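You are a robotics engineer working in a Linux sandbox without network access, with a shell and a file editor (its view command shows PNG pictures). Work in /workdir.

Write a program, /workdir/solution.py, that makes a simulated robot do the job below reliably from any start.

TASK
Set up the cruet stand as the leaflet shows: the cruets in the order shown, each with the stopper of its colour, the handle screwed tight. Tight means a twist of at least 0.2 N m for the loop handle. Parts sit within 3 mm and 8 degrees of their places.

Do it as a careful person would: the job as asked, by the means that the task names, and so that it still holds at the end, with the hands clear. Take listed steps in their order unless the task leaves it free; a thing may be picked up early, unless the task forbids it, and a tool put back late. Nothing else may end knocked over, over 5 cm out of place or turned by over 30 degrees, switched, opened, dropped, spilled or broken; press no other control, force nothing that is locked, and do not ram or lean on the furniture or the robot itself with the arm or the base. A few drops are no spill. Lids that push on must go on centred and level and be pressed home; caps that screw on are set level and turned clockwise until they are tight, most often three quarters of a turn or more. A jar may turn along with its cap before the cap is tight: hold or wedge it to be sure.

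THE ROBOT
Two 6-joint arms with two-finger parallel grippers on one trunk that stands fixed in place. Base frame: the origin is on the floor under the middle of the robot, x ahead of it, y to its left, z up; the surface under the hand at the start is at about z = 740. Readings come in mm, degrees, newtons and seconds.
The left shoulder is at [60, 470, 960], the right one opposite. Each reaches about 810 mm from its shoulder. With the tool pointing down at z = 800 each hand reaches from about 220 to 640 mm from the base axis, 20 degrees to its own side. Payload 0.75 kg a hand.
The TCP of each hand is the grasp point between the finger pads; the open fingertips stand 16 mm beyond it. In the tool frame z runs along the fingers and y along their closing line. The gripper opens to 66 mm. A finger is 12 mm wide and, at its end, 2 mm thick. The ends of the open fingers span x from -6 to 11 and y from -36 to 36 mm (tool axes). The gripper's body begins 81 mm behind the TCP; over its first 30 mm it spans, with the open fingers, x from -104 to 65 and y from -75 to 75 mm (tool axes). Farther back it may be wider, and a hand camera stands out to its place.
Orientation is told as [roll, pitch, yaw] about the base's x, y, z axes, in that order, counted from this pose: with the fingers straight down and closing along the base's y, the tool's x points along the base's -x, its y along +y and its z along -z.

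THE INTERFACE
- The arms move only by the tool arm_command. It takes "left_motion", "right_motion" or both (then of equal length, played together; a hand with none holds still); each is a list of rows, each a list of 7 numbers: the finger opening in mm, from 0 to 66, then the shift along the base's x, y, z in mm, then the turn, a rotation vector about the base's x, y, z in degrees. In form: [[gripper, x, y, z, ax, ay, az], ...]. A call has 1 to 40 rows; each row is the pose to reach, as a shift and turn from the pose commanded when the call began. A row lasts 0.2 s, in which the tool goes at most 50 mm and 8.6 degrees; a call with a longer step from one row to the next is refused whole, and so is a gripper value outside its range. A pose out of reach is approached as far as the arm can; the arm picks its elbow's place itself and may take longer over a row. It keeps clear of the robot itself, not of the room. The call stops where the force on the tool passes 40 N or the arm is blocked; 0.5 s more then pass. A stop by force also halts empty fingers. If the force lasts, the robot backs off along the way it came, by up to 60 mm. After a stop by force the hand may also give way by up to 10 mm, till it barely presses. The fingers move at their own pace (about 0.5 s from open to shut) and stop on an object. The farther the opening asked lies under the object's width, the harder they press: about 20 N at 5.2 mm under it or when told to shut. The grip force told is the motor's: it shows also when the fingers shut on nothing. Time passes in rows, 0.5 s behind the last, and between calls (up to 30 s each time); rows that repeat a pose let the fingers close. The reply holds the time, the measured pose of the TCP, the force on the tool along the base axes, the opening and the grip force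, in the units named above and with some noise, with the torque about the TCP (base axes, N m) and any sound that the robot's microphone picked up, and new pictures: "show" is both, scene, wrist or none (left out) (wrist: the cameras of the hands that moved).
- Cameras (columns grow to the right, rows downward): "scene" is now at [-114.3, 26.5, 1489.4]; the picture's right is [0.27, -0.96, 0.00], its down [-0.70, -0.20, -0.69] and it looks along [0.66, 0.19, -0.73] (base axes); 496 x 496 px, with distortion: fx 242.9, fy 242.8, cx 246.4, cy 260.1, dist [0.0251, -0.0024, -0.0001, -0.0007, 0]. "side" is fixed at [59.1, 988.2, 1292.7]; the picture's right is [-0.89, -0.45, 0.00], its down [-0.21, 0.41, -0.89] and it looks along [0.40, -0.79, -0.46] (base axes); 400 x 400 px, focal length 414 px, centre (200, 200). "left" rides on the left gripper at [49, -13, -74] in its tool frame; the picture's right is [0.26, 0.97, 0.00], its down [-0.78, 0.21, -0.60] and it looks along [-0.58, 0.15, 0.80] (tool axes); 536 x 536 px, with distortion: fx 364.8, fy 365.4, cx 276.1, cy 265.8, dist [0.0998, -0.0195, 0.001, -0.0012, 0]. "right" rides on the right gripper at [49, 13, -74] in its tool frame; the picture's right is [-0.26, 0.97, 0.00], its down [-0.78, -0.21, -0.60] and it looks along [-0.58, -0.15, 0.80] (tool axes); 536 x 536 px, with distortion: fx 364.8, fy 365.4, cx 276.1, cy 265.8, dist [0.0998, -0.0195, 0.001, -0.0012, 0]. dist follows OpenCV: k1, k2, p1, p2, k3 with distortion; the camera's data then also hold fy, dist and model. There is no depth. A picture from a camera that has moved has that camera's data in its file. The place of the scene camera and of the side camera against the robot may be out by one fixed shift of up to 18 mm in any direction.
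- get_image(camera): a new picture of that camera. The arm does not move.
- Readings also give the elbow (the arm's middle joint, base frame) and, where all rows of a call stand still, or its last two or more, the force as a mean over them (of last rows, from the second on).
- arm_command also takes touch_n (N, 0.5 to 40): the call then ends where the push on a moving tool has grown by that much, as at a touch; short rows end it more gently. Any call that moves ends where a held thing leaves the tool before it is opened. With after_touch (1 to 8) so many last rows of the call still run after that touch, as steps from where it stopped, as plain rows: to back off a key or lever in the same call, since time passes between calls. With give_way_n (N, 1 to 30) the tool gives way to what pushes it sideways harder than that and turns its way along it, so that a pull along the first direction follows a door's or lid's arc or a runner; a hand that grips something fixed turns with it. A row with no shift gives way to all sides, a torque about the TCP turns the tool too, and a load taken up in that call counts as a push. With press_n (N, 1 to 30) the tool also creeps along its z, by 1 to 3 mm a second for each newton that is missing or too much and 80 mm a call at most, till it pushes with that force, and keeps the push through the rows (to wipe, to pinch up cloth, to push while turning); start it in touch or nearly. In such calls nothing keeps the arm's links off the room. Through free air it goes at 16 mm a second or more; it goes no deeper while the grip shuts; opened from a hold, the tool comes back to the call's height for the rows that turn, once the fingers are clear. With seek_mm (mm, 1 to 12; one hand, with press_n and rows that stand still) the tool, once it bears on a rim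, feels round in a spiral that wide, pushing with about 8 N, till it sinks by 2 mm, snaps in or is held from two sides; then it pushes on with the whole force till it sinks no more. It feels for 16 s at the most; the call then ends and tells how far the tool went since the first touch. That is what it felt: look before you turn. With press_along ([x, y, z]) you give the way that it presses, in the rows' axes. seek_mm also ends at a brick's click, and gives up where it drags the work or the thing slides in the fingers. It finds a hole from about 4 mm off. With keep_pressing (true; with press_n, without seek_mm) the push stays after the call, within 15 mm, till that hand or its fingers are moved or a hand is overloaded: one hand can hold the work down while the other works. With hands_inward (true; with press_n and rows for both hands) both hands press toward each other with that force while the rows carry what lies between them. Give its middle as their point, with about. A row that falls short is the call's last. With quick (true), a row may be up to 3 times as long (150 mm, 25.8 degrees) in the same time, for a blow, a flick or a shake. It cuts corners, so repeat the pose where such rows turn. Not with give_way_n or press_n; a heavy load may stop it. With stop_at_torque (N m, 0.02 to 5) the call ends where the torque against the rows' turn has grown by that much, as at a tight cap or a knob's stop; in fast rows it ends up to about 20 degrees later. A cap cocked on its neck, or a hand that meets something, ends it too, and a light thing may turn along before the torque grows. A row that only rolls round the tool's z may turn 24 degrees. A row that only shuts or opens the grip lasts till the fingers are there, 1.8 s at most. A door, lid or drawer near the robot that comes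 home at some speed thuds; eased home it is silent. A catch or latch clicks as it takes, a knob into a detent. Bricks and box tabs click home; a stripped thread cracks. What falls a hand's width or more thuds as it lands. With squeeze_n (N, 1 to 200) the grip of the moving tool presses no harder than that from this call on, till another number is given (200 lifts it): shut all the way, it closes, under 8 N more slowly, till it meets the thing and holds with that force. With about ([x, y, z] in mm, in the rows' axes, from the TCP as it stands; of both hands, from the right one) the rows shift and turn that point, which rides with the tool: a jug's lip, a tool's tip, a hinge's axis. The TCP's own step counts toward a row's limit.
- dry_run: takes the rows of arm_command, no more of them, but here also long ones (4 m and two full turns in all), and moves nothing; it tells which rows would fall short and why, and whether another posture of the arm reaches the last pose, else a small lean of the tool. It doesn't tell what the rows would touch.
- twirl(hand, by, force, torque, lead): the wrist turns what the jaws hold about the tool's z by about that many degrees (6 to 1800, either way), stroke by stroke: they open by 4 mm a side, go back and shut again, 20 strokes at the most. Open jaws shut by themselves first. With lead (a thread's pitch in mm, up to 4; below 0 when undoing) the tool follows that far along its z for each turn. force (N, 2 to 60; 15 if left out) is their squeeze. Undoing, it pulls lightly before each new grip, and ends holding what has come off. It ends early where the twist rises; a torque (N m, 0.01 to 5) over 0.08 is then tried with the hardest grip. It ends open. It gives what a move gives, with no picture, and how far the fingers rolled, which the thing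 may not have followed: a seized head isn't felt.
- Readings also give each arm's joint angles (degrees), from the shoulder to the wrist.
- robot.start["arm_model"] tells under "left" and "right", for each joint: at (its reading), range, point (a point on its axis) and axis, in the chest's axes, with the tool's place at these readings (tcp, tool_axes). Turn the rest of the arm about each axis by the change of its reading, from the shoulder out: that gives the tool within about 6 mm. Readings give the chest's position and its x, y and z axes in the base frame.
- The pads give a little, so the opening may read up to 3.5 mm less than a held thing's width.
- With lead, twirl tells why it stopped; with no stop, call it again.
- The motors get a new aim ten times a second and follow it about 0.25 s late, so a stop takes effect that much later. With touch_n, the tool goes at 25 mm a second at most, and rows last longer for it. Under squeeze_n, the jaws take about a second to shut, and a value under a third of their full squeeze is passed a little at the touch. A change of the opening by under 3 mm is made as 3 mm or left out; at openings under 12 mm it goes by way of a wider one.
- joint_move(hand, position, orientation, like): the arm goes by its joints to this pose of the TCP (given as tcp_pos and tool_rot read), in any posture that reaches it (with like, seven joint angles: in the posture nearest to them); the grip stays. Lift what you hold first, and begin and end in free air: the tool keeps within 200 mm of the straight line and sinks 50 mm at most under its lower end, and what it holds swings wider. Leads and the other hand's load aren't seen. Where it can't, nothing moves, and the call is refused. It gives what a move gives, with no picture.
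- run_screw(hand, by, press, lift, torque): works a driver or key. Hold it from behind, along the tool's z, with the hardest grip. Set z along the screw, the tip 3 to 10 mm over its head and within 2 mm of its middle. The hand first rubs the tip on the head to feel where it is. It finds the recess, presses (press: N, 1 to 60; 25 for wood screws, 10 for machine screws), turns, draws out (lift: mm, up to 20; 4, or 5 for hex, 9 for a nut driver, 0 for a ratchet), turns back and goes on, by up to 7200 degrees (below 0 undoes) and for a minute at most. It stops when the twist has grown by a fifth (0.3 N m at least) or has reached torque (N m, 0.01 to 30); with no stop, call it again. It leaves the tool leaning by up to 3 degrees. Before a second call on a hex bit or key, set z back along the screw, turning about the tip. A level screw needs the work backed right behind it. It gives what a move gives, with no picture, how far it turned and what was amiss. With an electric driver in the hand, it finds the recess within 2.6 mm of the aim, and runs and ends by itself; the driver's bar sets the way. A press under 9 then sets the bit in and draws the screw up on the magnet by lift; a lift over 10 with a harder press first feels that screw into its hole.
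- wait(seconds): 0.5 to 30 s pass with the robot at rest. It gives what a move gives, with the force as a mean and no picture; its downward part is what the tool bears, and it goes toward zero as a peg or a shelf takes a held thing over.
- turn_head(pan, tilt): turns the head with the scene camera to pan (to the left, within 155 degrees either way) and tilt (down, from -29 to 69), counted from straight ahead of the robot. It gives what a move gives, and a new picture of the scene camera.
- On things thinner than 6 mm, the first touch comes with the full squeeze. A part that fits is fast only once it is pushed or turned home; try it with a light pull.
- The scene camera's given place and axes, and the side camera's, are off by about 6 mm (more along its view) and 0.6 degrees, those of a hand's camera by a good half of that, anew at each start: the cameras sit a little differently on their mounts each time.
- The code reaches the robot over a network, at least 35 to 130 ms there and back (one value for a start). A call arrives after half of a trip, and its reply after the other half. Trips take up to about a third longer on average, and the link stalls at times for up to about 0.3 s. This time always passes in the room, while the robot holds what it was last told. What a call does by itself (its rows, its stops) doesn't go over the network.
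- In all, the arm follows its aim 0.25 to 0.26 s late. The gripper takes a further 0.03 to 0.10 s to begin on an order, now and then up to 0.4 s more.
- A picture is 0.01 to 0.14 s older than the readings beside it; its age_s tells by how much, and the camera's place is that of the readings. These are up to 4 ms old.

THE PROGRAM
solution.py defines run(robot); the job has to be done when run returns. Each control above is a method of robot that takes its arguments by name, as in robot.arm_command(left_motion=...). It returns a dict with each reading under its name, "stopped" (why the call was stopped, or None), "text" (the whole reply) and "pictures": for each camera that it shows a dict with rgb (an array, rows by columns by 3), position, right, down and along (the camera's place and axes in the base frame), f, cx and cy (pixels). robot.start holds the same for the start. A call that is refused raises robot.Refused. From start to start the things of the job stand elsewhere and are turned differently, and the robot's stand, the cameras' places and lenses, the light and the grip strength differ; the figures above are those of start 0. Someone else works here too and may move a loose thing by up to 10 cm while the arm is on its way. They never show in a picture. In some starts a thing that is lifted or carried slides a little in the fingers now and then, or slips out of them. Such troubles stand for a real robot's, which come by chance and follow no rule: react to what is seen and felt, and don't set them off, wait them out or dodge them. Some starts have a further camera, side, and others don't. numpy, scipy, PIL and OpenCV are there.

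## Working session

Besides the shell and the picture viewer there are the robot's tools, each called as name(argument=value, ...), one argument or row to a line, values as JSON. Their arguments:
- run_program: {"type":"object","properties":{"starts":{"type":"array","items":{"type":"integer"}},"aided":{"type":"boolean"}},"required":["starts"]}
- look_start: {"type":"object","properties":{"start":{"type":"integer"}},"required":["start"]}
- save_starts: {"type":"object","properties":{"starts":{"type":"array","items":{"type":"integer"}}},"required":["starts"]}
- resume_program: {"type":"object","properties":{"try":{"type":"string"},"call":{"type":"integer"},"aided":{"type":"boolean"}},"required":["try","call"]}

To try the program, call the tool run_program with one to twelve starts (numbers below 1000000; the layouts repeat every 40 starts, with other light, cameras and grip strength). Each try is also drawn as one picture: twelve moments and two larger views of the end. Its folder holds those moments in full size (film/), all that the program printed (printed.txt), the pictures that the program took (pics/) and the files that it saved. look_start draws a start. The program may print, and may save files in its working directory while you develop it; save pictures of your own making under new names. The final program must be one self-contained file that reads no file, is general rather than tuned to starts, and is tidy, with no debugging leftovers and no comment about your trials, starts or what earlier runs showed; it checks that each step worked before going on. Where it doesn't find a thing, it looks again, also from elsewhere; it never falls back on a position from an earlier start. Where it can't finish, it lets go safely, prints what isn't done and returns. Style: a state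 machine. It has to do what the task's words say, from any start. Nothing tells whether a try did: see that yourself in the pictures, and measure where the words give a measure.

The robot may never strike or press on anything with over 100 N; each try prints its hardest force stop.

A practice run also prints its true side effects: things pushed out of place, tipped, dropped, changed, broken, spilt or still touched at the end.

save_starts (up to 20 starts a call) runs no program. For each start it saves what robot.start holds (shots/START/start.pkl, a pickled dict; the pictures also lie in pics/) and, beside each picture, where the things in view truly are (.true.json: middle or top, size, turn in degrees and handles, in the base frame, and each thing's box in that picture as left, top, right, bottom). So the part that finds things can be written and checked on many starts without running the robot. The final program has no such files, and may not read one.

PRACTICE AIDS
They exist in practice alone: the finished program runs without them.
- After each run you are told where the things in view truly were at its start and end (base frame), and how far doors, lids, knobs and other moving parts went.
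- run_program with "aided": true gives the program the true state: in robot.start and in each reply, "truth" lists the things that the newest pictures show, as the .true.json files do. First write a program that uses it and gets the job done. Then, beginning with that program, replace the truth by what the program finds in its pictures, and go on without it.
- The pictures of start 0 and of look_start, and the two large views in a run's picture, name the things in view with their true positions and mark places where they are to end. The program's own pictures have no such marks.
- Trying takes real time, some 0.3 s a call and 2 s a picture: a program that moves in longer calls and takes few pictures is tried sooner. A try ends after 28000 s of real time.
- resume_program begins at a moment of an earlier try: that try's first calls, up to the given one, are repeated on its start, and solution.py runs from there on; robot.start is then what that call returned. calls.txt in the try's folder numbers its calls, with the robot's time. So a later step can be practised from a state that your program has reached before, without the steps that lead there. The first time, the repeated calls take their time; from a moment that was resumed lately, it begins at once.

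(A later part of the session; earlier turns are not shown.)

View /workdir/v/a.jpg

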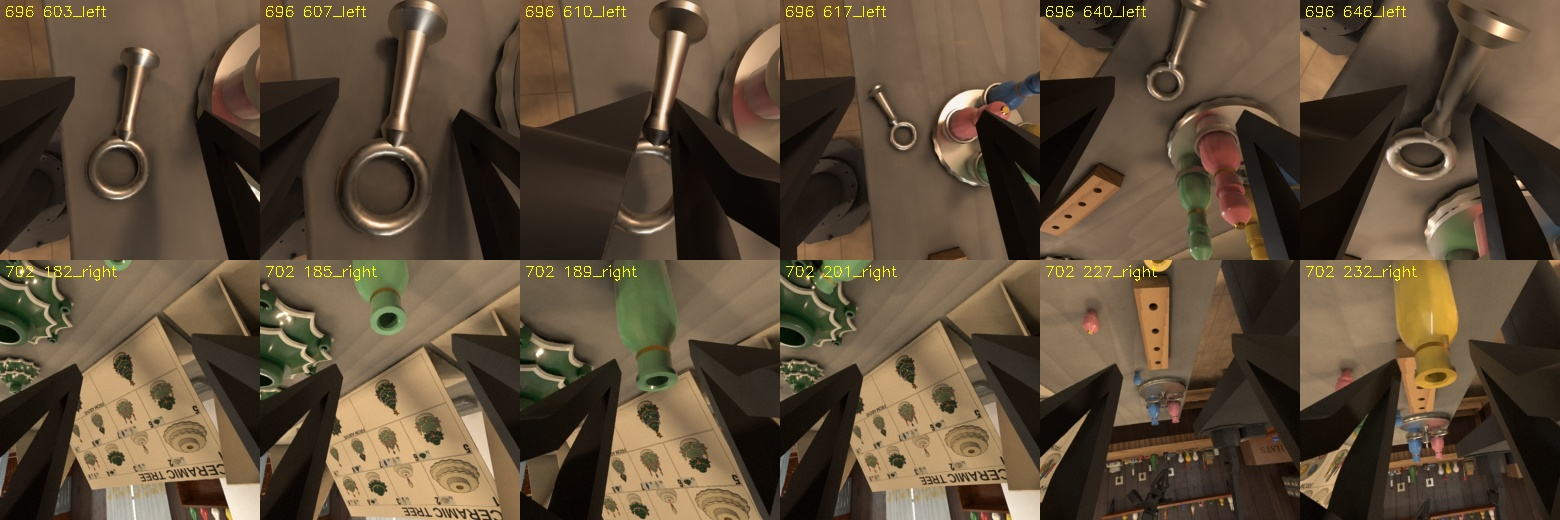

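run_program(
  starts=[800,801,802,804,805,807,808,810,812,813,815,817],
  aided=false,
)

```text
start 800: the program ran to its end; ended at 1213 s after 615 calls; force stops 0; side effects: none; picture: runs/047_start800/film.png
truly, at the start (base frame, mm): cruet stand middle [309.0, 272.0, 778.0], turned 158.0 degrees; ring frame middle [420.0, 485.0, 751.0], turned 85.0 degrees; pink cruet middle [403.0, -87.0, 785.0], turned 58.0 degrees; pink stopper middle [275.0, 104.0, 759.0], turned -178.0 degrees; green cruet middle [471.0, -196.0, 785.0], turned 62.0 degrees; green stopper middle [307.0, -162.0, 759.0], turned 56.0 degrees; yellow cruet middle [519.0, -19.0, 785.0], turned -21.0 degrees; yellow stopper middle [473.0, 161.0, 759.0], turned -74.0 degrees; blue cruet middle [397.0, 17.0, 785.0], turned -131.0 degrees; blue stopper middle [521.0, 56.0, 759.0], turned 54.0 degrees; loop handle middle [377.0, 88.0, 749.0], turned 31.0 degrees; drilled stopper block middle [295.0, -25.0, 752.0], turned -90.0 degrees; large tree tier middle [400.0, -340.0, 770.0], turned -79.0 degrees; candelabra leaflet middle [676.0, 1.0, 873.0], turned 90.0 degrees; pointed tree top middle [460.0, -500.0, 771.0], turned -79.0 degrees; tree leaflet middle [674.0, -431.0, 873.0], turned -90.0 degrees
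truly, at the end (base frame, mm): cruet stand middle [309.0, 273.0, 778.0], turned 158.0 degrees; ring frame middle [309.0, 273.0, 793.0], turned -20.0 degrees; pink cruet middle [290.0, 315.0, 801.0], turned -97.0 degrees; pink stopper middle [289.0, 315.0, 851.0], turned -46.0 degrees; green cruet middle [267.0, 253.0, 801.0], turned -173.0 degrees; green stopper middle [267.0, 253.0, 851.0], turned 43.0 degrees; yellow cruet middle [328.0, 231.0, 801.0], turned -81.0 degrees; yellow stopper middle [328.0, 231.0, 851.0], turned -74.0 degrees; blue cruet middle [351.0, 292.0, 801.0], turned -40.0 degrees; blue stopper middle [351.0, 292.0, 851.0], turned -58.0 degrees; loop handle middle [309.0, 273.0, 855.0], turned 29.0 degrees; medium tree tier middle [310.0, -500.0, 769.0], turned -79.0 degrees; pointed tree top middle [460.0, -500.0, 771.0], turned -79.0 degrees; large tree tier middle [400.0, -340.0, 770.0], turned -79.0 degrees; cruet leaflet middle [674.0, 429.0, 873.0], turned -90.0 degrees; tree leaflet middle [674.0, -431.0, 873.0], turned -90.0 degrees
Setback: the left arm was stopped: stopped in row 4 (left hand): the held thing left the tool; the commanded pose is now the measured one
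Setback: the left arm was stopped: stopped in row 4 (left hand): the held thing left the tool; the commanded pose is now the measured one
The handle took a twist of 0.42 N m.
The cruet stand is set up.

start 801: the simulator could not run this start; take another

start 802: the program ran to its end; ended at 1117 s after 530 calls; force stops 0; side effects: none; picture: runs/047_start802/film.png
truly, at the start (base frame, mm): cruet stand middle [397.0, 223.0, 778.0], turned 166.0 degrees; ring frame middle [383.0, 454.0, 751.0], turned -137.0 degrees; pink cruet middle [506.0, -142.0, 785.0], turned -34.0 degrees; pink stopper middle [428.0, -27.0, 759.0], turned 104.0 degrees; green cruet middle [432.0, 78.0, 785.0], turned -22.0 degrees; green stopper middle [292.0, -51.0, 759.0], turned -141.0 degrees; yellow cruet middle [546.0, 38.0, 785.0], turned 92.0 degrees; yellow stopper middle [566.0, 134.0, 759.0], turned -177.0 degrees; blue cruet middle [414.0, -219.0, 785.0], turned 157.0 degrees; blue stopper middle [567.0, -102.0, 759.0], turned 133.0 degrees; loop handle middle [337.0, 66.0, 749.0], turned 103.0 degrees; drilled stopper block middle [345.0, -75.0, 752.0], turned -90.0 degrees; large tree tier middle [450.0, -390.0, 770.0], turned -79.0 degrees
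truly, at the end (base frame, mm): cruet stand middle [397.0, 223.0, 778.0], turned 166.0 degrees; ring frame middle [398.0, 223.0, 793.0], turned 166.0 degrees; pink cruet middle [374.0, 263.0, 801.0], turned 10.0 degrees; pink stopper middle [374.0, 263.0, 851.0], turned 179.0 degrees; green cruet middle [358.0, 199.0, 801.0], turned 8.0 degrees; green stopper middle [358.0, 198.0, 851.0], turned 131.0 degrees; yellow cruet middle [422.0, 183.0, 801.0], turned 13.0 degrees; yellow stopper middle [422.0, 183.0, 851.0], turned 154.0 degrees; blue cruet middle [438.0, 247.0, 801.0], turned -144.0 degrees; blue stopper middle [438.0, 247.0, 851.0], turned -91.0 degrees; loop handle middle [397.0, 223.0, 855.0], turned -149.0 degrees; large tree tier middle [450.0, -390.0, 770.0], turned -79.0 degrees; medium tree tier middle [360.0, -550.0, 769.0], turned -79.0 degrees; pointed tree top middle [510.0, -550.0, 771.0], turned -79.0 degrees; tree leaflet middle [724.0, -481.0, 873.0], turned -90.0 degrees; cruet leaflet middle [724.0, 379.0, 873.0], turned -90.0 degrees
The handle took a twist of 0.39 N m.
The cruet stand is set up.

start 804: the program ran to its end; ended at 1255 s after 590 calls; force stops 0; side effects: none; picture: runs/047_start804/film.png
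truly, at the start (base frame, mm): cruet stand middle [471.0, 93.0, 778.0], turned -76.0 degrees; ring frame middle [496.0, 320.0, 751.0], turned 62.0 degrees; pink cruet middle [413.0, -124.0, 785.0], turned -57.0 degrees; pink stopper middle [285.0, -288.0, 750.0], turned -81.0 degrees; green cruet middle [333.0, 62.0, 785.0], turned -120.0 degrees; green stopper middle [497.0, -57.0, 759.0], turned 73.0 degrees; yellow cruet middle [468.0, -196.0, 785.0], turned -86.0 degrees; yellow stopper middle [282.0, -171.0, 759.0], turned 86.0 degrees; blue cruet middle [319.0, 140.0, 785.0], turned -22.0 degrees; blue stopper middle [424.0, -348.0, 759.0], turned -6.0 degrees; loop handle middle [339.0, 251.0, 749.0], turned 121.0 degrees; drilled stopper block middle [345.0, -175.0, 752.0], turned -90.0 degrees; cruet leaflet middle [727.0, 281.0, 873.0], turned -91.0 degrees
truly, at the end (base frame, mm): cruet stand middle [440.0, 128.0, 778.0], turned -75.0 degrees; ring frame middle [440.0, 128.0, 793.0], turned -74.0 degrees; pink cruet middle [400.0, 151.0, 801.0], turned 19.0 degrees; pink stopper middle [400.0, 150.0, 851.0], turned 46.0 degrees; green cruet middle [418.0, 88.0, 801.0], turned -112.0 degrees; green stopper middle [418.0, 88.0, 851.0], turned 15.0 degrees; yellow cruet middle [482.0, 105.0, 801.0], turned -96.0 degrees; yellow stopper middle [481.0, 105.0, 851.0], turned 73.0 degrees; blue cruet middle [463.0, 169.0, 801.0], turned -53.0 degrees; blue stopper middle [463.0, 168.0, 851.0], turned -6.0 degrees; loop handle middle [440.0, 128.0, 855.0], turned 171.0 degrees; large tree tier middle [450.0, -490.0, 770.0], turned -79.0 degrees; medium tree tier middle [360.0, -650.0, 769.0], turned -79.0 degrees; pointed tree top middle [510.0, -650.0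, 771.0], turned -79.0 degrees; drilled stopper block middle [345.0, -175.0, 752.0], turned -90.0 degrees; tree leaflet middle [723.0, -581.0, 873.0], turned -90.0 degrees
Setback: the handle did not go home
The handle took a twist of 0.40 N m.
The cruet stand is set up.

start 805: the program ran to its end; ended at 1430 s after 706 calls; force stops 0; side effects: none; picture: runs/047_start805/film.png
truly, at the start (base frame, mm): cruet stand middle [523.0, -42.0, 778.0], turned 6.0 degrees; ring frame middle [532.0, 121.0, 751.0], turned -179.0 degrees; pink cruet middle [454.0, -206.0, 785.0], turned 93.0 degrees; pink stopper middle [288.0, 1.0, 759.0], turned 164.0 degrees; green cruet middle [416.0, -287.0, 785.0], turned -116.0 degrees; green stopper middle [400.0, -57.0, 759.0], turned 11.0 degrees; yellow cruet middle [580.0, -164.0, 785.0], turned -93.0 degrees; yellow stopper middle [478.0, -275.0, 759.0], turned 36.0 degrees; blue cruet middle [394.0, 87.0, 785.0], turned -59.0 degrees; blue stopper middle [350.0, 15.0, 759.0], turned 154.0 degrees; loop handle middle [460.0, 270.0, 749.0], turned -120.0 degrees; drilled stopper block middle [345.0, -225.0, 752.0], turned -90.0 degrees; candelabra leaflet middle [726.0, -199.0, 873.0], turned 90.0 degrees; cruet leaflet middle [724.0, 229.0, 873.0], turned -90.0 degrees; large tree tier middle [450.0, -540.0, 770.0], turned -79.0 degrees
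truly, at the end (base frame, mm): cruet stand middle [487.0, 140.0, 778.0], turned 1.0 degrees; ring frame middle [487.0, 140.0, 793.0], turned -88.0 degrees; pink cruet middle [453.0, 172.0, 801.0], turned 46.0 degrees; pink stopper middle [453.0, 172.0, 851.0], turned 135.0 degrees; green cruet middle [455.0, 105.0, 801.0], turned -163.0 degrees; green stopper middle [456.0, 105.0, 851.0], turned 13.0 degrees; yellow cruet middle [521.0, 109.0, 801.0], turned -40.0 degrees; yellow stopper middle [522.0, 108.0, 851.0], turned 83.0 degrees; blue cruet middle [520.0, 175.0, 801.0], turned -47.0 degrees; blue stopper middle [520.0, 175.0, 851.0], turned 137.0 degrees; loop handle middle [487.0, 140.0, 855.0], turned -9.0 degrees; large tree tier middle [450.0, -540.0, 770.0], turned -79.0 degrees; drilled stopper block middle [345.0, -225.0, 752.0], turned -90.0 degrees; medium tree tier middle [360.0, -700.0, 769.0], turned -79.0 degrees; pointed tree top middle [510.0, -700.0, 771.0], turned -79.0 degrees; cruet leaflet middle [724.0, 229.0, 873.0], turned -90.0 degrees
Setback: the green cruet did not go home
The handle took a twist of 0.41 N m.
The cruet stand is set up.

start 807: the program ran to its end; ended at 1307 s after 671 calls; force stops 0; side effects: none; picture: runs/047_start807/film.png
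truly, at the start (base frame, mm): cruet stand middle [554.0, 195.0, 778.0], turned -81.0 degrees; ring frame middle [436.0, 415.0, 751.0], turned 168.0 degrees; pink cruet middle [309.0, 80.0, 785.0], turned -28.0 degrees; pink stopper middle [336.0, -110.0, 759.0], turned -45.0 degrees; green cruet middle [487.0, -131.0, 785.0], turned 29.0 degrees; green stopper middle [342.0, -265.0, 759.0], turned 78.0 degrees; yellow cruet middle [602.0, -68.0, 785.0], turned -53.0 degrees; yellow stopper middle [389.0, 135.0, 759.0], turned 83.0 degrees; blue cruet middle [519.0, -221.0, 785.0], turned -111.0 degrees; blue stopper middle [527.0, 35.0, 759.0], turned 89.0 degrees; loop handle middle [604.0, 34.0, 749.0], turned 11.0 degrees; drilled stopper block middle [395.0, -75.0, 752.0], turned -90.0 degrees; large tree tier middle [500.0, -390.0, 770.0], turned -79.0 degrees
truly, at the end (base frame, mm): cruet stand middle [515.0, 254.0, 778.0], turned -86.0 degrees; ring frame middle [515.0, 254.0, 793.0], turned -176.0 degrees; pink cruet middle [480.0, 285.0, 801.0], turned 1.0 degrees; pink stopper middle [480.0, 285.0, 851.0], turned -75.0 degrees; green cruet middle [484.0, 220.0, 801.0], turned 26.0 degrees; green stopper middle [484.0, 219.0, 851.0], turned -70.0 degrees; yellow cruet middle [550.0, 223.0, 801.0], turned 23.0 degrees; yellow stopper middle [550.0, 223.0, 851.0], turned 41.0 degrees; blue cruet middle [546.0, 289.0, 801.0], turned 7.0 degrees; blue stopper middle [545.0, 290.0, 851.0], turned 75.0 degrees; loop handle middle [515.0, 254.0, 855.0], turned 7.0 degrees; medium tree tier middle [410.0, -550.0, 769.0], turned -79.0 degrees; large tree tier middle [500.0, -390.0, 770.0], turned -79.0 degrees; pointed tree top middle [560.0, -550.0,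 771.0], turned -79.0 degrees
The handle took a twist of 0.44 N m.
The cruet stand is set up.

start 808: the program ran to its end; ended at 1034 s after 538 calls; force stops 0; side effects: none; picture: runs/047_start808/film.png
truly, at the start (base frame, mm): cruet stand middle [491.0, 215.0, 778.0], turned 167.0 degrees; ring frame middle [458.0, 402.0, 751.0], turned 145.0 degrees; pink cruet middle [544.0, 56.0, 785.0], turned 164.0 degrees; pink stopper middle [487.0, -19.0, 759.0], turned -121.0 degrees; green cruet middle [434.0, 61.0, 785.0], turned -52.0 degrees; green stopper middle [511.0, -73.0, 759.0], turned 126.0 degrees; yellow cruet middle [286.0, 32.0, 785.0], turned 91.0 degrees; yellow stopper middle [353.0, 85.0, 759.0], turned 112.0 degrees; blue cruet middle [438.0, -124.0, 785.0], turned 65.0 degrees; blue stopper middle [456.0, -188.0, 759.0], turned 41.0 degrees; loop handle middle [328.0, 242.0, 749.0], turned 66.0 degrees; drilled stopper block middle [345.0, -75.0, 752.0], turned -90.0 degrees
truly, at the end (base frame, mm): cruet stand middle [490.0, 215.0, 778.0], turned 166.0 degrees; ring frame middle [490.0, 215.0, 793.0], turned 76.0 degrees; pink cruet middle [465.0, 255.0, 801.0], turned 133.0 degrees; pink stopper middle [466.0, 255.0, 851.0], turned -151.0 degrees; green cruet middle [451.0, 191.0, 801.0], turned -40.0 degrees; green stopper middle [451.0, 191.0, 851.0], turned -163.0 degrees; yellow cruet middle [514.0, 175.0, 801.0], turned 123.0 degrees; yellow stopper middle [514.0, 175.0, 851.0], turned -175.0 degrees; blue cruet middle [529.0, 240.0, 801.0], turned 4.0 degrees; blue stopper middle [529.0, 240.0, 851.0], turned 132.0 degrees; loop handle middle [490.0, 215.0, 855.0], turned -157.0 degrees; large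 tree tier middle [450.0, -390.0, 770.0], turned -79.0 degrees; medium tree tier middle [360.0, -550.0, 769.0], turned -79.0 degrees; pointed tree top middle [510.0, -550.0, 771.0], turned -79.0 degrees; tree leaflet middle [724.0, -481.0, 873.0], turned -90.0 degrees; cruet leaflet middle [724.0, 379.0, 873.0], turned -90.0 degrees
The handle took a twist of 0.41 N m.
The cruet stand is set up.

start 810: the simulator could not run this start; take another

start 812: the program ran to its end; ended at 1096 s after 537 calls; force stops 0; side effects: none; picture: runs/047_start812/film.png
truly, at the start (base frame, mm): cruet stand middle [496.0, 236.0, 778.0], turned 36.0 degrees; ring frame middle [507.0, 446.0, 751.0], turned 168.0 degrees; pink cruet middle [320.0, -248.0, 785.0], turned 18.0 degrees; pink stopper middle [354.0, 198.0, 759.0], turned 27.0 degrees; green cruet middle [580.0, -224.0, 785.0], turned 93.0 degrees; green stopper middle [442.0, 5.0, 759.0], turned -172.0 degrees; yellow cruet middle [472.0, 71.0, 785.0], turned 94.0 degrees; yellow stopper middle [292.0, 66.0, 759.0], turned 103.0 degrees; blue cruet middle [498.0, -65.0, 785.0], turned 48.0 degrees; blue stopper middle [439.0, -199.0, 759.0], turned -116.0 degrees; loop handle middle [350.0, 411.0, 749.0], turned 87.0 degrees; drilled stopper block middle [345.0, -75.0, 752.0], turned -90.0 degrees; large tree tier middle [450.0, -390.0, 770.0], turned -79.0 degrees; candelabra leaflet middle [726.0, -49.0, 873.0], turned 90.0 degrees
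truly, at the end (base frame, mm): cruet stand middle [495.0, 236.0, 778.0], turned 36.0 degrees; ring frame middle [495.0, 237.0, 793.0], turned 124.0 degrees; pink cruet middle [449.0, 245.0, 801.0], turned -54.0 degrees; pink stopper middle [449.0, 245.0, 851.0], turned -14.0 degrees; green cruet middle [487.0, 190.0, 801.0], turned -178.0 degrees; green stopper middle [487.0, 190.0, 851.0], turned 162.0 degrees; yellow cruet middle [542.0, 228.0, 801.0], turned 157.0 degrees; yellow stopper middle [542.0, 228.0, 851.0], turned 58.0 degrees; blue cruet middle [504.0, 282.0, 801.0], turned 129.0 degrees; blue stopper middle [504.0, 282.0, 851.0], turned -27.0 degrees; loop handle middle [495.0, 236.0, 855.0], turned 4.0 degrees; large tree tier middle [450.0, -390.0, 770.0], turned -79.0 degrees; medium tree tier middle [360.0, -550.0, 769.0], turned -79.0 degrees; pointed tree top middle [510.0, -550.0, 771.0], turned -79.0 degrees; cruet leaflet middle [724.0, 379.0, 873.0], turned -90.0 degrees; tree leaflet middle [724.0, -481.0, 873.0], turned -90.0 degrees
The handle took a twist of 0.44 N m.
The cruet stand is set up.

start 813: the program ran to its end; ended at 1024 s after 524 calls; force stops 0; side effects: none; picture: runs/047_start813/film.png
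truly, at the start (base frame, mm): cruet stand middle [483.0, -3.0, 778.0], turned -38.0 degrees; ring frame middle [505.0, 228.0, 751.0], turned -123.0 degrees; pink cruet middle [482.0, -199.0, 785.0], turned 133.0 degrees; pink stopper middle [308.0, 39.0, 759.0], turned 70.0 degrees; green cruet middle [411.0, -182.0, 785.0], turned -165.0 degrees; green stopper middle [351.0, 15.0, 759.0], turned -94.0 degrees; yellow cruet middle [431.0, -289.0, 785.0], turned -118.0 degrees; yellow stopper middle [436.0, -383.0, 759.0], turned -128.0 degrees; blue cruet middle [554.0, -234.0, 785.0], turned -48.0 degrees; blue stopper middle [289.0, -37.0, 759.0], turned -52.0 degrees; loop handle middle [305.0, 174.0, 749.0], turned -90.0 degrees; drilled stopper block middle [345.0, -225.0, 752.0], turned -90.0 degrees
truly, at the end (base frame, mm): cruet stand middle [428.0, 86.0, 778.0], turned -34.0 degrees; ring frame middle [428.0, 85.0, 793.0], turned 148.0 degrees; pink cruet middle [417.0, 131.0, 801.0], turned -141.0 degrees; pink stopper middle [417.0, 131.0, 851.0], turned 12.0 degrees; green cruet middle [382.0, 74.0, 801.0], turned -104.0 degrees; green stopper middle [382.0, 74.0, 851.0], turned -152.0 degrees; yellow cruet middle [438.0, 40.0, 801.0], turned -126.0 degrees; yellow stopper middle [438.0, 40.0, 851.0], turned 9.0 degrees; blue cruet middle [474.0, 96.0, 801.0], turned -58.0 degrees; blue stopper middle [474.0, 96.0, 851.0], turned -52.0 degrees; loop handle middle [428.0, 86.0, 855.0], turned -177.0 degrees; large tree tier middle [450.0, -540.0, 770.0], turned -79.0 degrees; drilled stopper block middle [345.0, -225.0, 752.0], turned -90.0 degrees; medium tree tier middle [360.0, -700.0, 769.0], turned -79.0 degrees; pointed tree top middle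 [510.0, -700.0, 771.0], turned -79.0 degrees; tree leaflet middle [723.0, -631.0, 873.0], turned -90.0 degrees
The handle took a twist of 0.38 N m.
The cruet stand is set up.

start 815: the program ran to its end; ended at 1119 s after 584 calls; force stops 0; side effects: none; picture: runs/047_start815/film.png
truly, at the start (base frame, mm): cruet stand middle [450.0, 15.0, 778.0], turned -90.0 degrees; ring frame middle [522.0, 288.0, 751.0], turned 84.0 degrees; pink cruet middle [313.0, -46.0, 785.0], turned -85.0 degrees; pink stopper middle [582.0, 74.0, 759.0], turned -113.0 degrees; green cruet middle [296.0, 67.0, 785.0], turned -17.0 degrees; green stopper middle [450.0, -126.0, 759.0], turned 135.0 degrees; yellow cruet middle [572.0, -115.0, 785.0], turned 124.0 degrees; yellow stopper middle [290.0, 3.0, 759.0], turned -160.0 degrees; blue cruet middle [517.0, -303.0, 785.0], turned -138.0 degrees; blue stopper middle [282.0, -337.0, 759.0], turned 13.0 degrees; loop handle middle [373.0, 177.0, 749.0], turned -144.0 degrees; drilled stopper block middle [345.0, -225.0, 752.0], turned -90.0 degrees; large tree tier middle [450.0, -540.0, 770.0], turned -79.0 degrees; candelabra leaflet middle [726.0, -199.0, 873.0], turned 90.0 degrees
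truly, at the end (base frame, mm): cruet stand middle [394.0, 52.0, 778.0], turned -92.0 degrees; ring frame middle [394.0, 52.0, 793.0], turned 88.0 degrees; pink cruet middle [363.0, 87.0, 801.0], turned -73.0 degrees; pink stopper middle [363.0, 87.0, 851.0], turned -75.0 degrees; green cruet middle [360.0, 21.0, 801.0], turned -7.0 degrees; green stopper middle [360.0, 21.0, 851.0], turned 176.0 degrees; yellow cruet middle [426.0, 18.0, 801.0], turned 81.0 degrees; yellow stopper middle [426.0, 17.0, 851.0], turned 152.0 degrees; blue cruet middle [429.0, 84.0, 801.0], turned -23.0 degrees; blue stopper middle [429.0, 84.0, 851.0], turned 145.0 degrees; loop handle middle [394.0, 52.0, 855.0], turned 156.0 degrees; large tree tier middle [450.0, -540.0, 770.0], turned -79.0 degrees; drilled stopper block middle [345.0, -225.0, 752.0], turned -90.0 degrees; medium tree tier middle [360.0, -700.0, 769.0], turned -79.0 degrees; pointed tree top middle [510.0, -700.0, 771.0], turned -79.0 degrees; tree leaflet middle [724.0, -631.0, 873.0], turned -90.0 degrees
Setback: the green cruet did not go home
The handle took a twist of 0.48 N m.
The cruet stand is set up.

start 817: the program ran to its end; ended at 1566 s after 763 calls; force stops 0; side effects: none; picture: runs/047_start817/film.png
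truly, at the start (base frame, mm): cruet stand middle [528.0, 46.0, 778.0], turned 125.0 degrees; ring frame middle [491.0, 243.0, 751.0], turned 6.0 degrees; pink cruet middle [609.0, -264.0, 785.0], turned -112.0 degrees; pink stopper middle [341.0, 17.0, 759.0], turned -95.0 degrees; green cruet middle [356.0, -68.0, 785.0], turned -52.0 degrees; green stopper middle [514.0, -297.0, 759.0], turned -106.0 degrees; yellow cruet middle [498.0, -229.0, 785.0], turned -146.0 degrees; yellow stopper middle [557.0, -366.0, 759.0], turned 10.0 degrees; blue cruet middle [604.0, -130.0, 785.0], turned 11.0 degrees; blue stopper middle [370.0, 112.0, 759.0], turned -70.0 degrees; loop handle middle [331.0, 192.0, 748.0], turned -104.0 degrees; drilled stopper block middle [395.0, -225.0, 752.0], turned -90.0 degrees
truly, at the end (base frame, mm): cruet stand middle [484.0, 162.0, 778.0], turned 119.0 degrees; ring frame middle [484.0, 162.0, 793.0], turned -64.0 degrees; pink cruet middle [440.0, 177.0, 801.0], turned -143.0 degrees; pink stopper middle [440.0, 178.0, 851.0], turned -5.0 degrees; green cruet middle [469.0, 119.0, 801.0], turned -7.0 degrees; green stopper middle [469.0, 119.0, 851.0], turned 30.0 degrees; yellow cruet middle [528.0, 147.0, 801.0], turned -117.0 degrees; yellow stopper middle [528.0, 147.0, 851.0], turned 26.0 degrees; blue cruet middle [499.0, 206.0, 801.0], turned 75.0 degrees; blue stopper middle [499.0, 206.0, 851.0], turned -129.0 degrees; loop handle middle [484.0, 162.0, 855.0], turned -149.0 degrees; large tree tier middle [500.0, -540.0, 770.0], turned -79.0 degrees; drilled stopper block middle [395.0, -225.0, 752.0], turned -90.0 degrees; medium tree tier middle [410.0, -700.0, 769.0], turned -79.0 degrees; pointed tree top middle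 [560.0, -700.0, 771.0], turned -79.0 degrees
Setback: the left arm was stopped: stopped in row 6 (left hand): the held thing left the tool; the commanded pose is now the measured one
Setback: the stand is not where it was
The handle took a twist of 0.42 N m.
The cruet stand is set up.
```

```bash
cd /workdir; ls -d runs/047_*; for s in 801 810; do ls runs/047_start$s 2>&1 | head; tail -3 runs/047_start$s/calls.txt 2>&1; cat runs/047_start$s/printed.txt 2>&1; done; free -g | head -2; df -h . | tail -1
python3 - <<'EOF'
import glob,os,cv2,numpy as np
ts=[]
for s in (800,802,804,805,807,808,812,813,815,817):
    fs=sorted(glob.glob(f'runs/047_start{s}/pics/*.png'),key=lambda f:int(os.path.basename(f).split('_')[0]))
    im=cv2.resize(cv2.imread(fs[-1]),(300,300),interpolation=cv2.INTER_AREA); cv2.putText(im,str(s),(4,18),0,.6,(0,255,255),2); ts.append(im)
cv2.imwrite('v/end.jpg',np.vstack([np.hstack(ts[i:i+5]) for i in (0,5)]))
EOF
```

```text
runs/047_start800
runs/047_start801
runs/047_start802
runs/047_start804
runs/047_start805
runs/047_start807
runs/047_start808
runs/047_start810
runs/047_start812
runs/047_start813
runs/047_start815
runs/047_start817
pics
printed.txt
solution.py
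tail: cannot open 'runs/047_start801/calls.txt' for reading: No such file or directory
Setback: the left arm was stopped: stopped in row 6 (left hand): the held thing left the tool; the commanded pose is now the measured one
pics
printed.txt
solution.py
tail: cannot open 'runs/047_start810/calls.txt' for reading: No such file or directory
Setback: the left arm was stopped: stopped in row 5 (left hand): the held thing left the tool; the commanded pose is now the measured one
Setback: the right arm was stopped: stopped in row 5 (right hand): the held thing left the tool; the commanded pose is now the measured one
No way to go on was found; looking again.
               total        used        free      shared  buff/cache   available
Mem:               3           0           3           0           0           3
/dev/vda        252G   13G   70G  15% /
```

View /workdir/v/end.jpg

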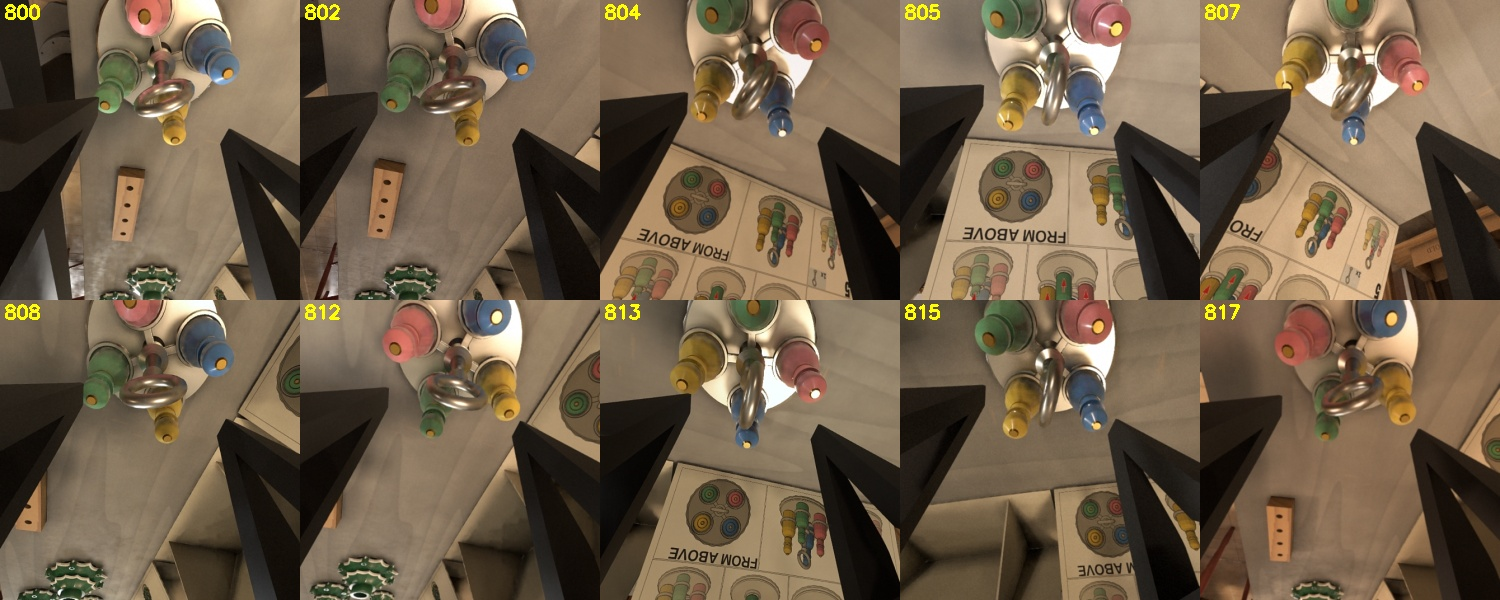

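```bash
cd /workdir; cmp solution.py final_046.py && echo same; for r in 047_start810 047_start801; do echo == $r; ls runs/$r; cat runs/$r/printed.txt; ls runs/$r/pics | grep png | wc -l; ls runs/$r/pics | grep png | tail -30 | tr '\n' ' '; done; cat pm.py
```

```text
same
== 047_start810
pics
printed.txt
solution.py
Setback: the left arm was stopped: stopped in row 5 (left hand): the held thing left the tool; the commanded pose is now the measured one
Setback: the right arm was stopped: stopped in row 5 (right hand): the held thing left the tool; the commanded pose is now the measured one
No way to go on was found; looking again.
98
258_left.png 260_left.png 262_left.png 264_left.png 267_right.png 270_right.png 272_right.png 274_right.png 276_right.png 278_right.png 280_right.png 285_right.png 292_right.png 296_right.png 304_right.png 308_left.png 311_left.png 319_left.png 334_left.png 338_left.png 340_left.png 352_left.png 357_left.png 360_left.png 362_left.png 364_left.png 366_left.png 368_left.png 371_right.png 373_right.png == 047_start801
pics
printed.txt
solution.py
Setback: the left arm was stopped: stopped in row 6 (left hand): the held thing left the tool; the commanded pose is now the measured one
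134
311_left.png 313_left.png 315_left.png 317_left.png 319_left.png 321_right.png 323_right.png 325_right.png 328_right.png 330_right.png 332_left.png 334_left.png 336_left.png 338_left.png 340_left.png 344_right.png 346_right.png 348_right.png 350_right.png 352_right.png 355_left.png 357_left.png 359_left.png 362_left.png 364_left.png 366_right.png 368_right.png 370_right.png 372_right.png 374_right.png import sys,glob,os,cv2,numpy as np
run,a,b=sys.argv[1],int(sys.argv[2]),int(sys.argv[3]); size=int(sys.argv[4]) if len(sys.argv)>4 else 300
fs=sorted([f for f in glob.glob(f'runs/{run}/pics/*.png') if a<=int(os.path.basename(f).split('_')[0])<=b],key=lambda f:int(os.path.basename(f).split('_')[0]))
ts=[]
for f in fs:
    im=cv2.resize(cv2.imread(f),(size,size),interpolation=cv2.INTER_AREA); cv2.putText(im,os.path.basename(f)[:-4],(4,16),0,.5,(0,255,255),1); ts.append(im)
n=max(1,1500//size)
while len(ts)%n: ts.append(np.zeros_like(ts[0]))
cv2.imwrite('v/a.jpg',np.vstack([np.hstack(ts[i:i+n]) for i in range(0,len(ts),n)]))
```

```bash
cd /workdir; python3 pm.py 047_start810 250 380 250; ls runs/047_start810/pics | grep png | tr '\n' ' '
```

```text
000_left.png 000_right.png 000_scene.png 000_side.png 006_left.png 009_left.png 011_left.png 014_left.png 016_left.png 019_right.png 021_right.png 024_right.png 026_right.png 029_right.png 032_left.png 034_left.png 038_left.png 045_left.png 051_left.png 055_left.png 058_left.png 062_left.png 064_left.png 068_left.png 070_left.png 074_left.png 079_left.png 084_left.png 086_left.png 099_left.png 105_left.png 109_left.png 111_left.png 114_left.png 118_left.png 123_left.png 125_left.png 136_left.png 142_left.png 145_left.png 148_left.png 151_left.png 161_left.png 169_left.png 171_left.png 173_left.png 176_left.png 178_left.png 180_left.png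 182_right.png 185_right.png 187_right.png 189_right.png 191_right.png 194_left.png 196_left.png 199_left.png 202_left.png 207_left.png 209_left.png 226_left.png 231_left.png 236_right.png 238_right.png 241_right.png 244_right.png 252_right.png 255_left.png 258_left.png 260_left.png 262_left.png 264_left.png 267_right.png 270_right.png 272_right.png 274_right.png 276_right.png 278_right.png 280_right.png 285_right.png 292_right.png 296_right.png 304_right.png 308_left.png 311_left.png 319_left.png 334_left.png 338_left.png 340_left.png 352_left.png 357_left.png 360_left.png 362_left.png 364_left.png 366_left.png 368_left.png 371_right.png 373_right.png 
```

View /workdir/v/a.jpg

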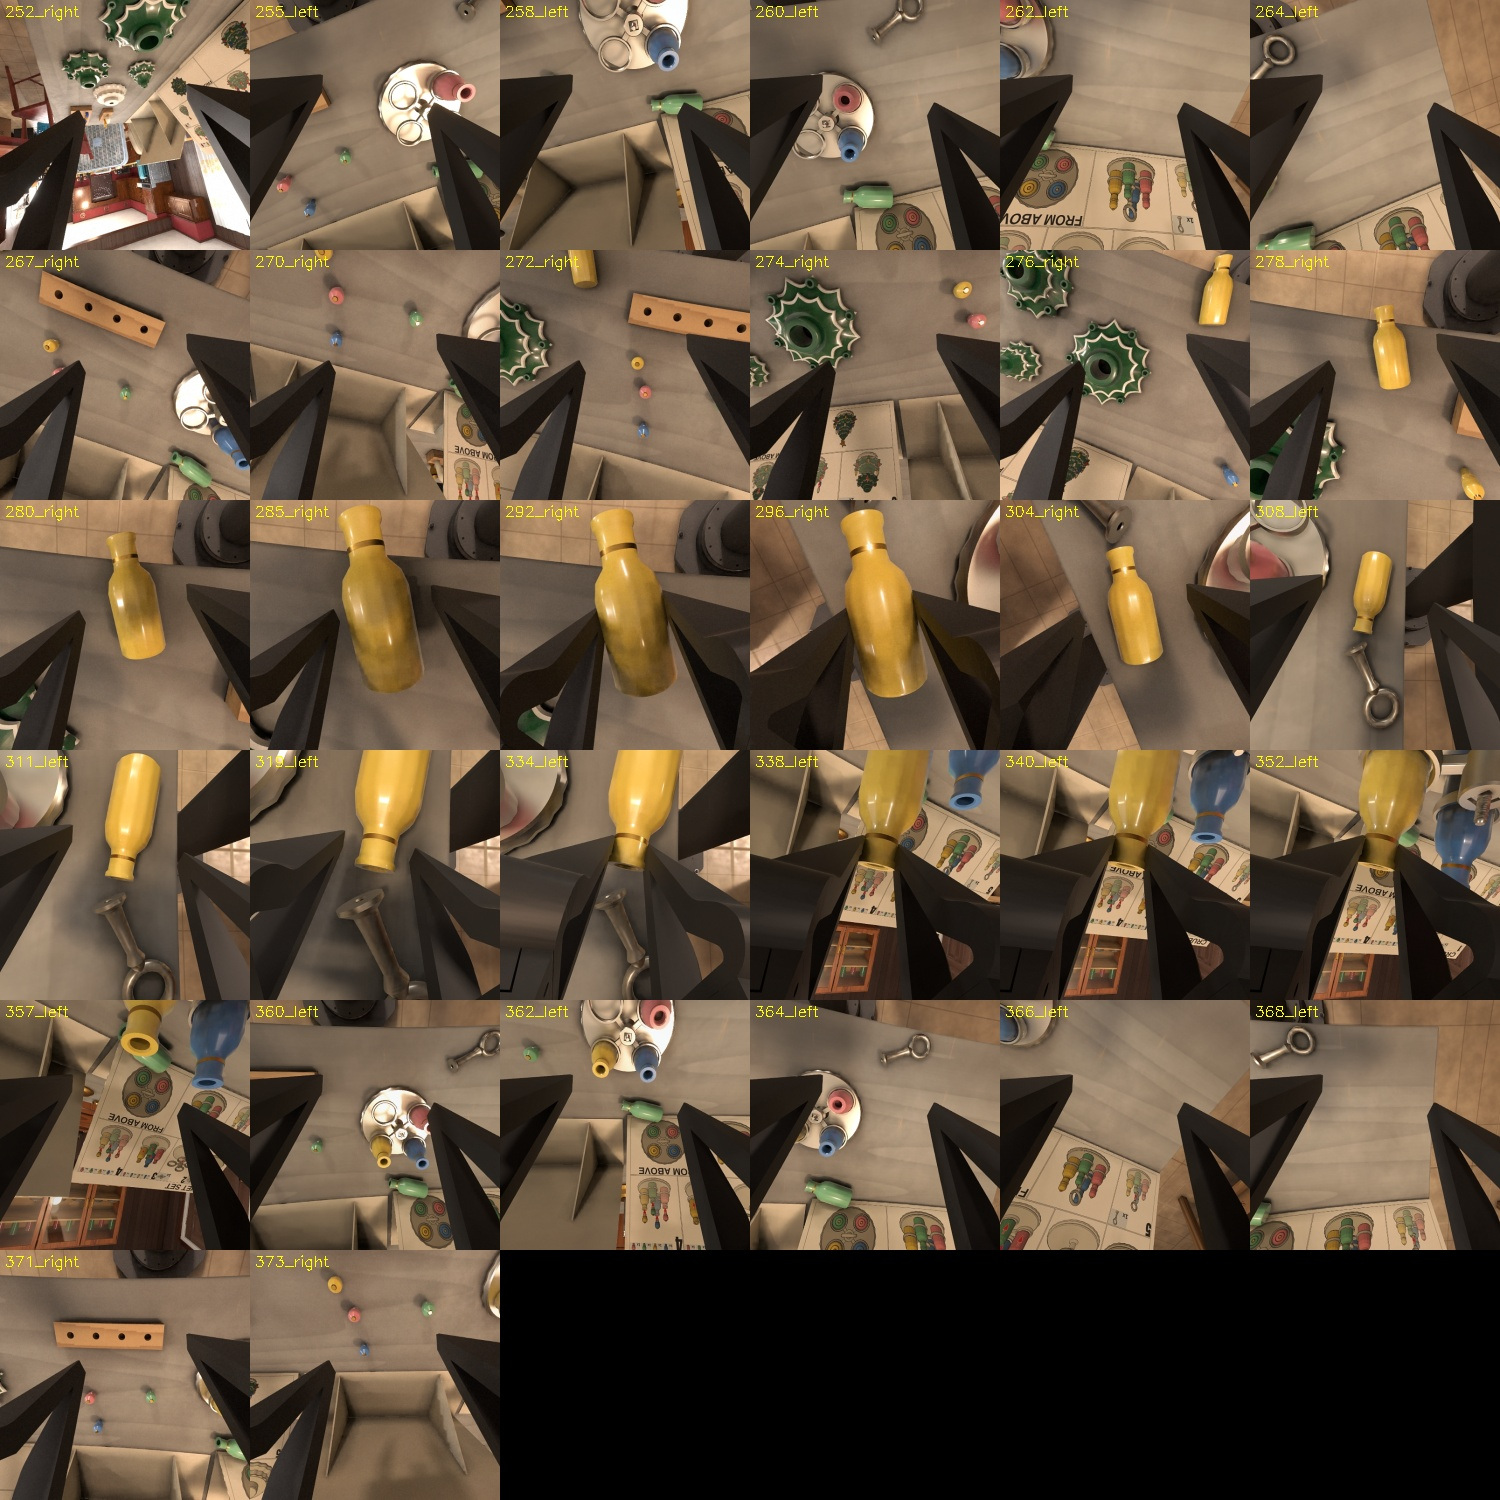

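```bash
cd /workdir; python3 pm.py 047_start801 270 380 250; wc -l src/*.py; cat build.sh; cat off.py
```

```text
   172 src/a_geom.py
   156 src/b_solids.py
    77 src/c_parts.py
   173 src/d_view.py
   205 src/e_arm.py
   106 src/f_world.py
   174 src/g_find.py
   271 src/h_scene.py
   289 src/i_plan.py
   601 src/j_job.py
  2224 total
#!/bin/bash
# build.sh [extra files...] : concatenates src/*.py (+ extras) into solution.py
cd /workdir; cat src/[a-z]_*.py "$@" > solution.py
from vw import *
import json
def pic(run,name):
    d=json.load(open(f'runs/{run}/pics/{name}.json')); d['rgb']=cv2.imread(f'runs/{run}/pics/{name}.png')[...,::-1].copy(); return d
G=pickle.load(open('runs/044_start518/log.pkl','rb'))
NOM={}
for side in('left','right'):
    d=next(d for d in G['views'] if d['side']==side); NOM[side]=Chain(side).forward(d['q']).inverse()@View(dict(d['pic'],rgb=np.zeros((536,536,3),np.uint8))).pose
def make_arm(run,side):
    p=pic(run,'000_'+side); arm=Arm.__new__(Arm); arm.side=side; arm.chain=Chain(side); tool=View(p).pose@NOM[side].inverse()
    arm.mount=find_mount(p,tool,66.); arm.reading=arm.anchor=arm.chain.inverse(tool); arm.width=66.; arm.local=np.zeros(6); arm.offset=np.zeros(6); arm.held=None; return arm
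def shot_of(run,arm,n,width=66.):
    p=pic(run,'%03d_%s'%(n,arm.side)); arm.reading=arm.chain.inverse(View(p).pose@NOM[arm.side].inverse()); arm.width=width; s=Shot(arm,p); s.n=n; return s
def show(sc,shots,size=500,extra=()):
    ims=[]
    for v in shots:
        v.locate(); im=gam(v.rgb[...,::-1].copy(),.8); k=size/536; im=cv2.resize(im,None,fx=k,fy=k,interpolation=cv2.INTER_CUBIC)
        for t in sc.things:
            if t.pose: draw(v,im,t.shape,t.pose,sc.blockers(v,t),scale=k)
        ims.append(im)
    mont(ims,'v/a.jpg',min(len(ims),max(1,1500//size)),None,[str(s.n) for s in shots])
def scene518():
    run='043_start518'; arm=make_arm(run,'left'); right=make_arm(run,'right')
    things=[Thing('cruet',c) for c in TINTS]+[Thing(k) for k in('stand','frame','block')]+[Thing('stopper',c) for c in TINTS]+[Thing('handle')]
    sc=Scene([arm,right],things); T={t.name:t for t in things}; sc.wall=G['maps'][3]; sc.order=('blue','yellow','green','pink')
    survey=[shot_of(run,arm,n) for n in(754,757,759,761,763)]
    sc.table_colour[arm]=np.median([table_colour(s,sc.blockers(s)) for s in survey],axis=0)
    P={'pink':(468,240),'green':(477,174.5),'yellow':(542,183),'blue':(533,248)}
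    def put(t,p,yaw=0): sc.put(t,Pose(p,rot_axis(2,yaw)),spread(.5,.5)); t.seated=t.kind!='stand'
    put(T['stand'],(505,211.5,740)); put(T['frame'],(505,211.5,740+FRAME_SEAT),-82)
    for c,p in P.items(): put(T[c+' cruet'],(*p,755)); put(T[c+' stopper'],(*p,755+90-PEG_LENGTH))
    return run,arm,right,sc,T,survey
```

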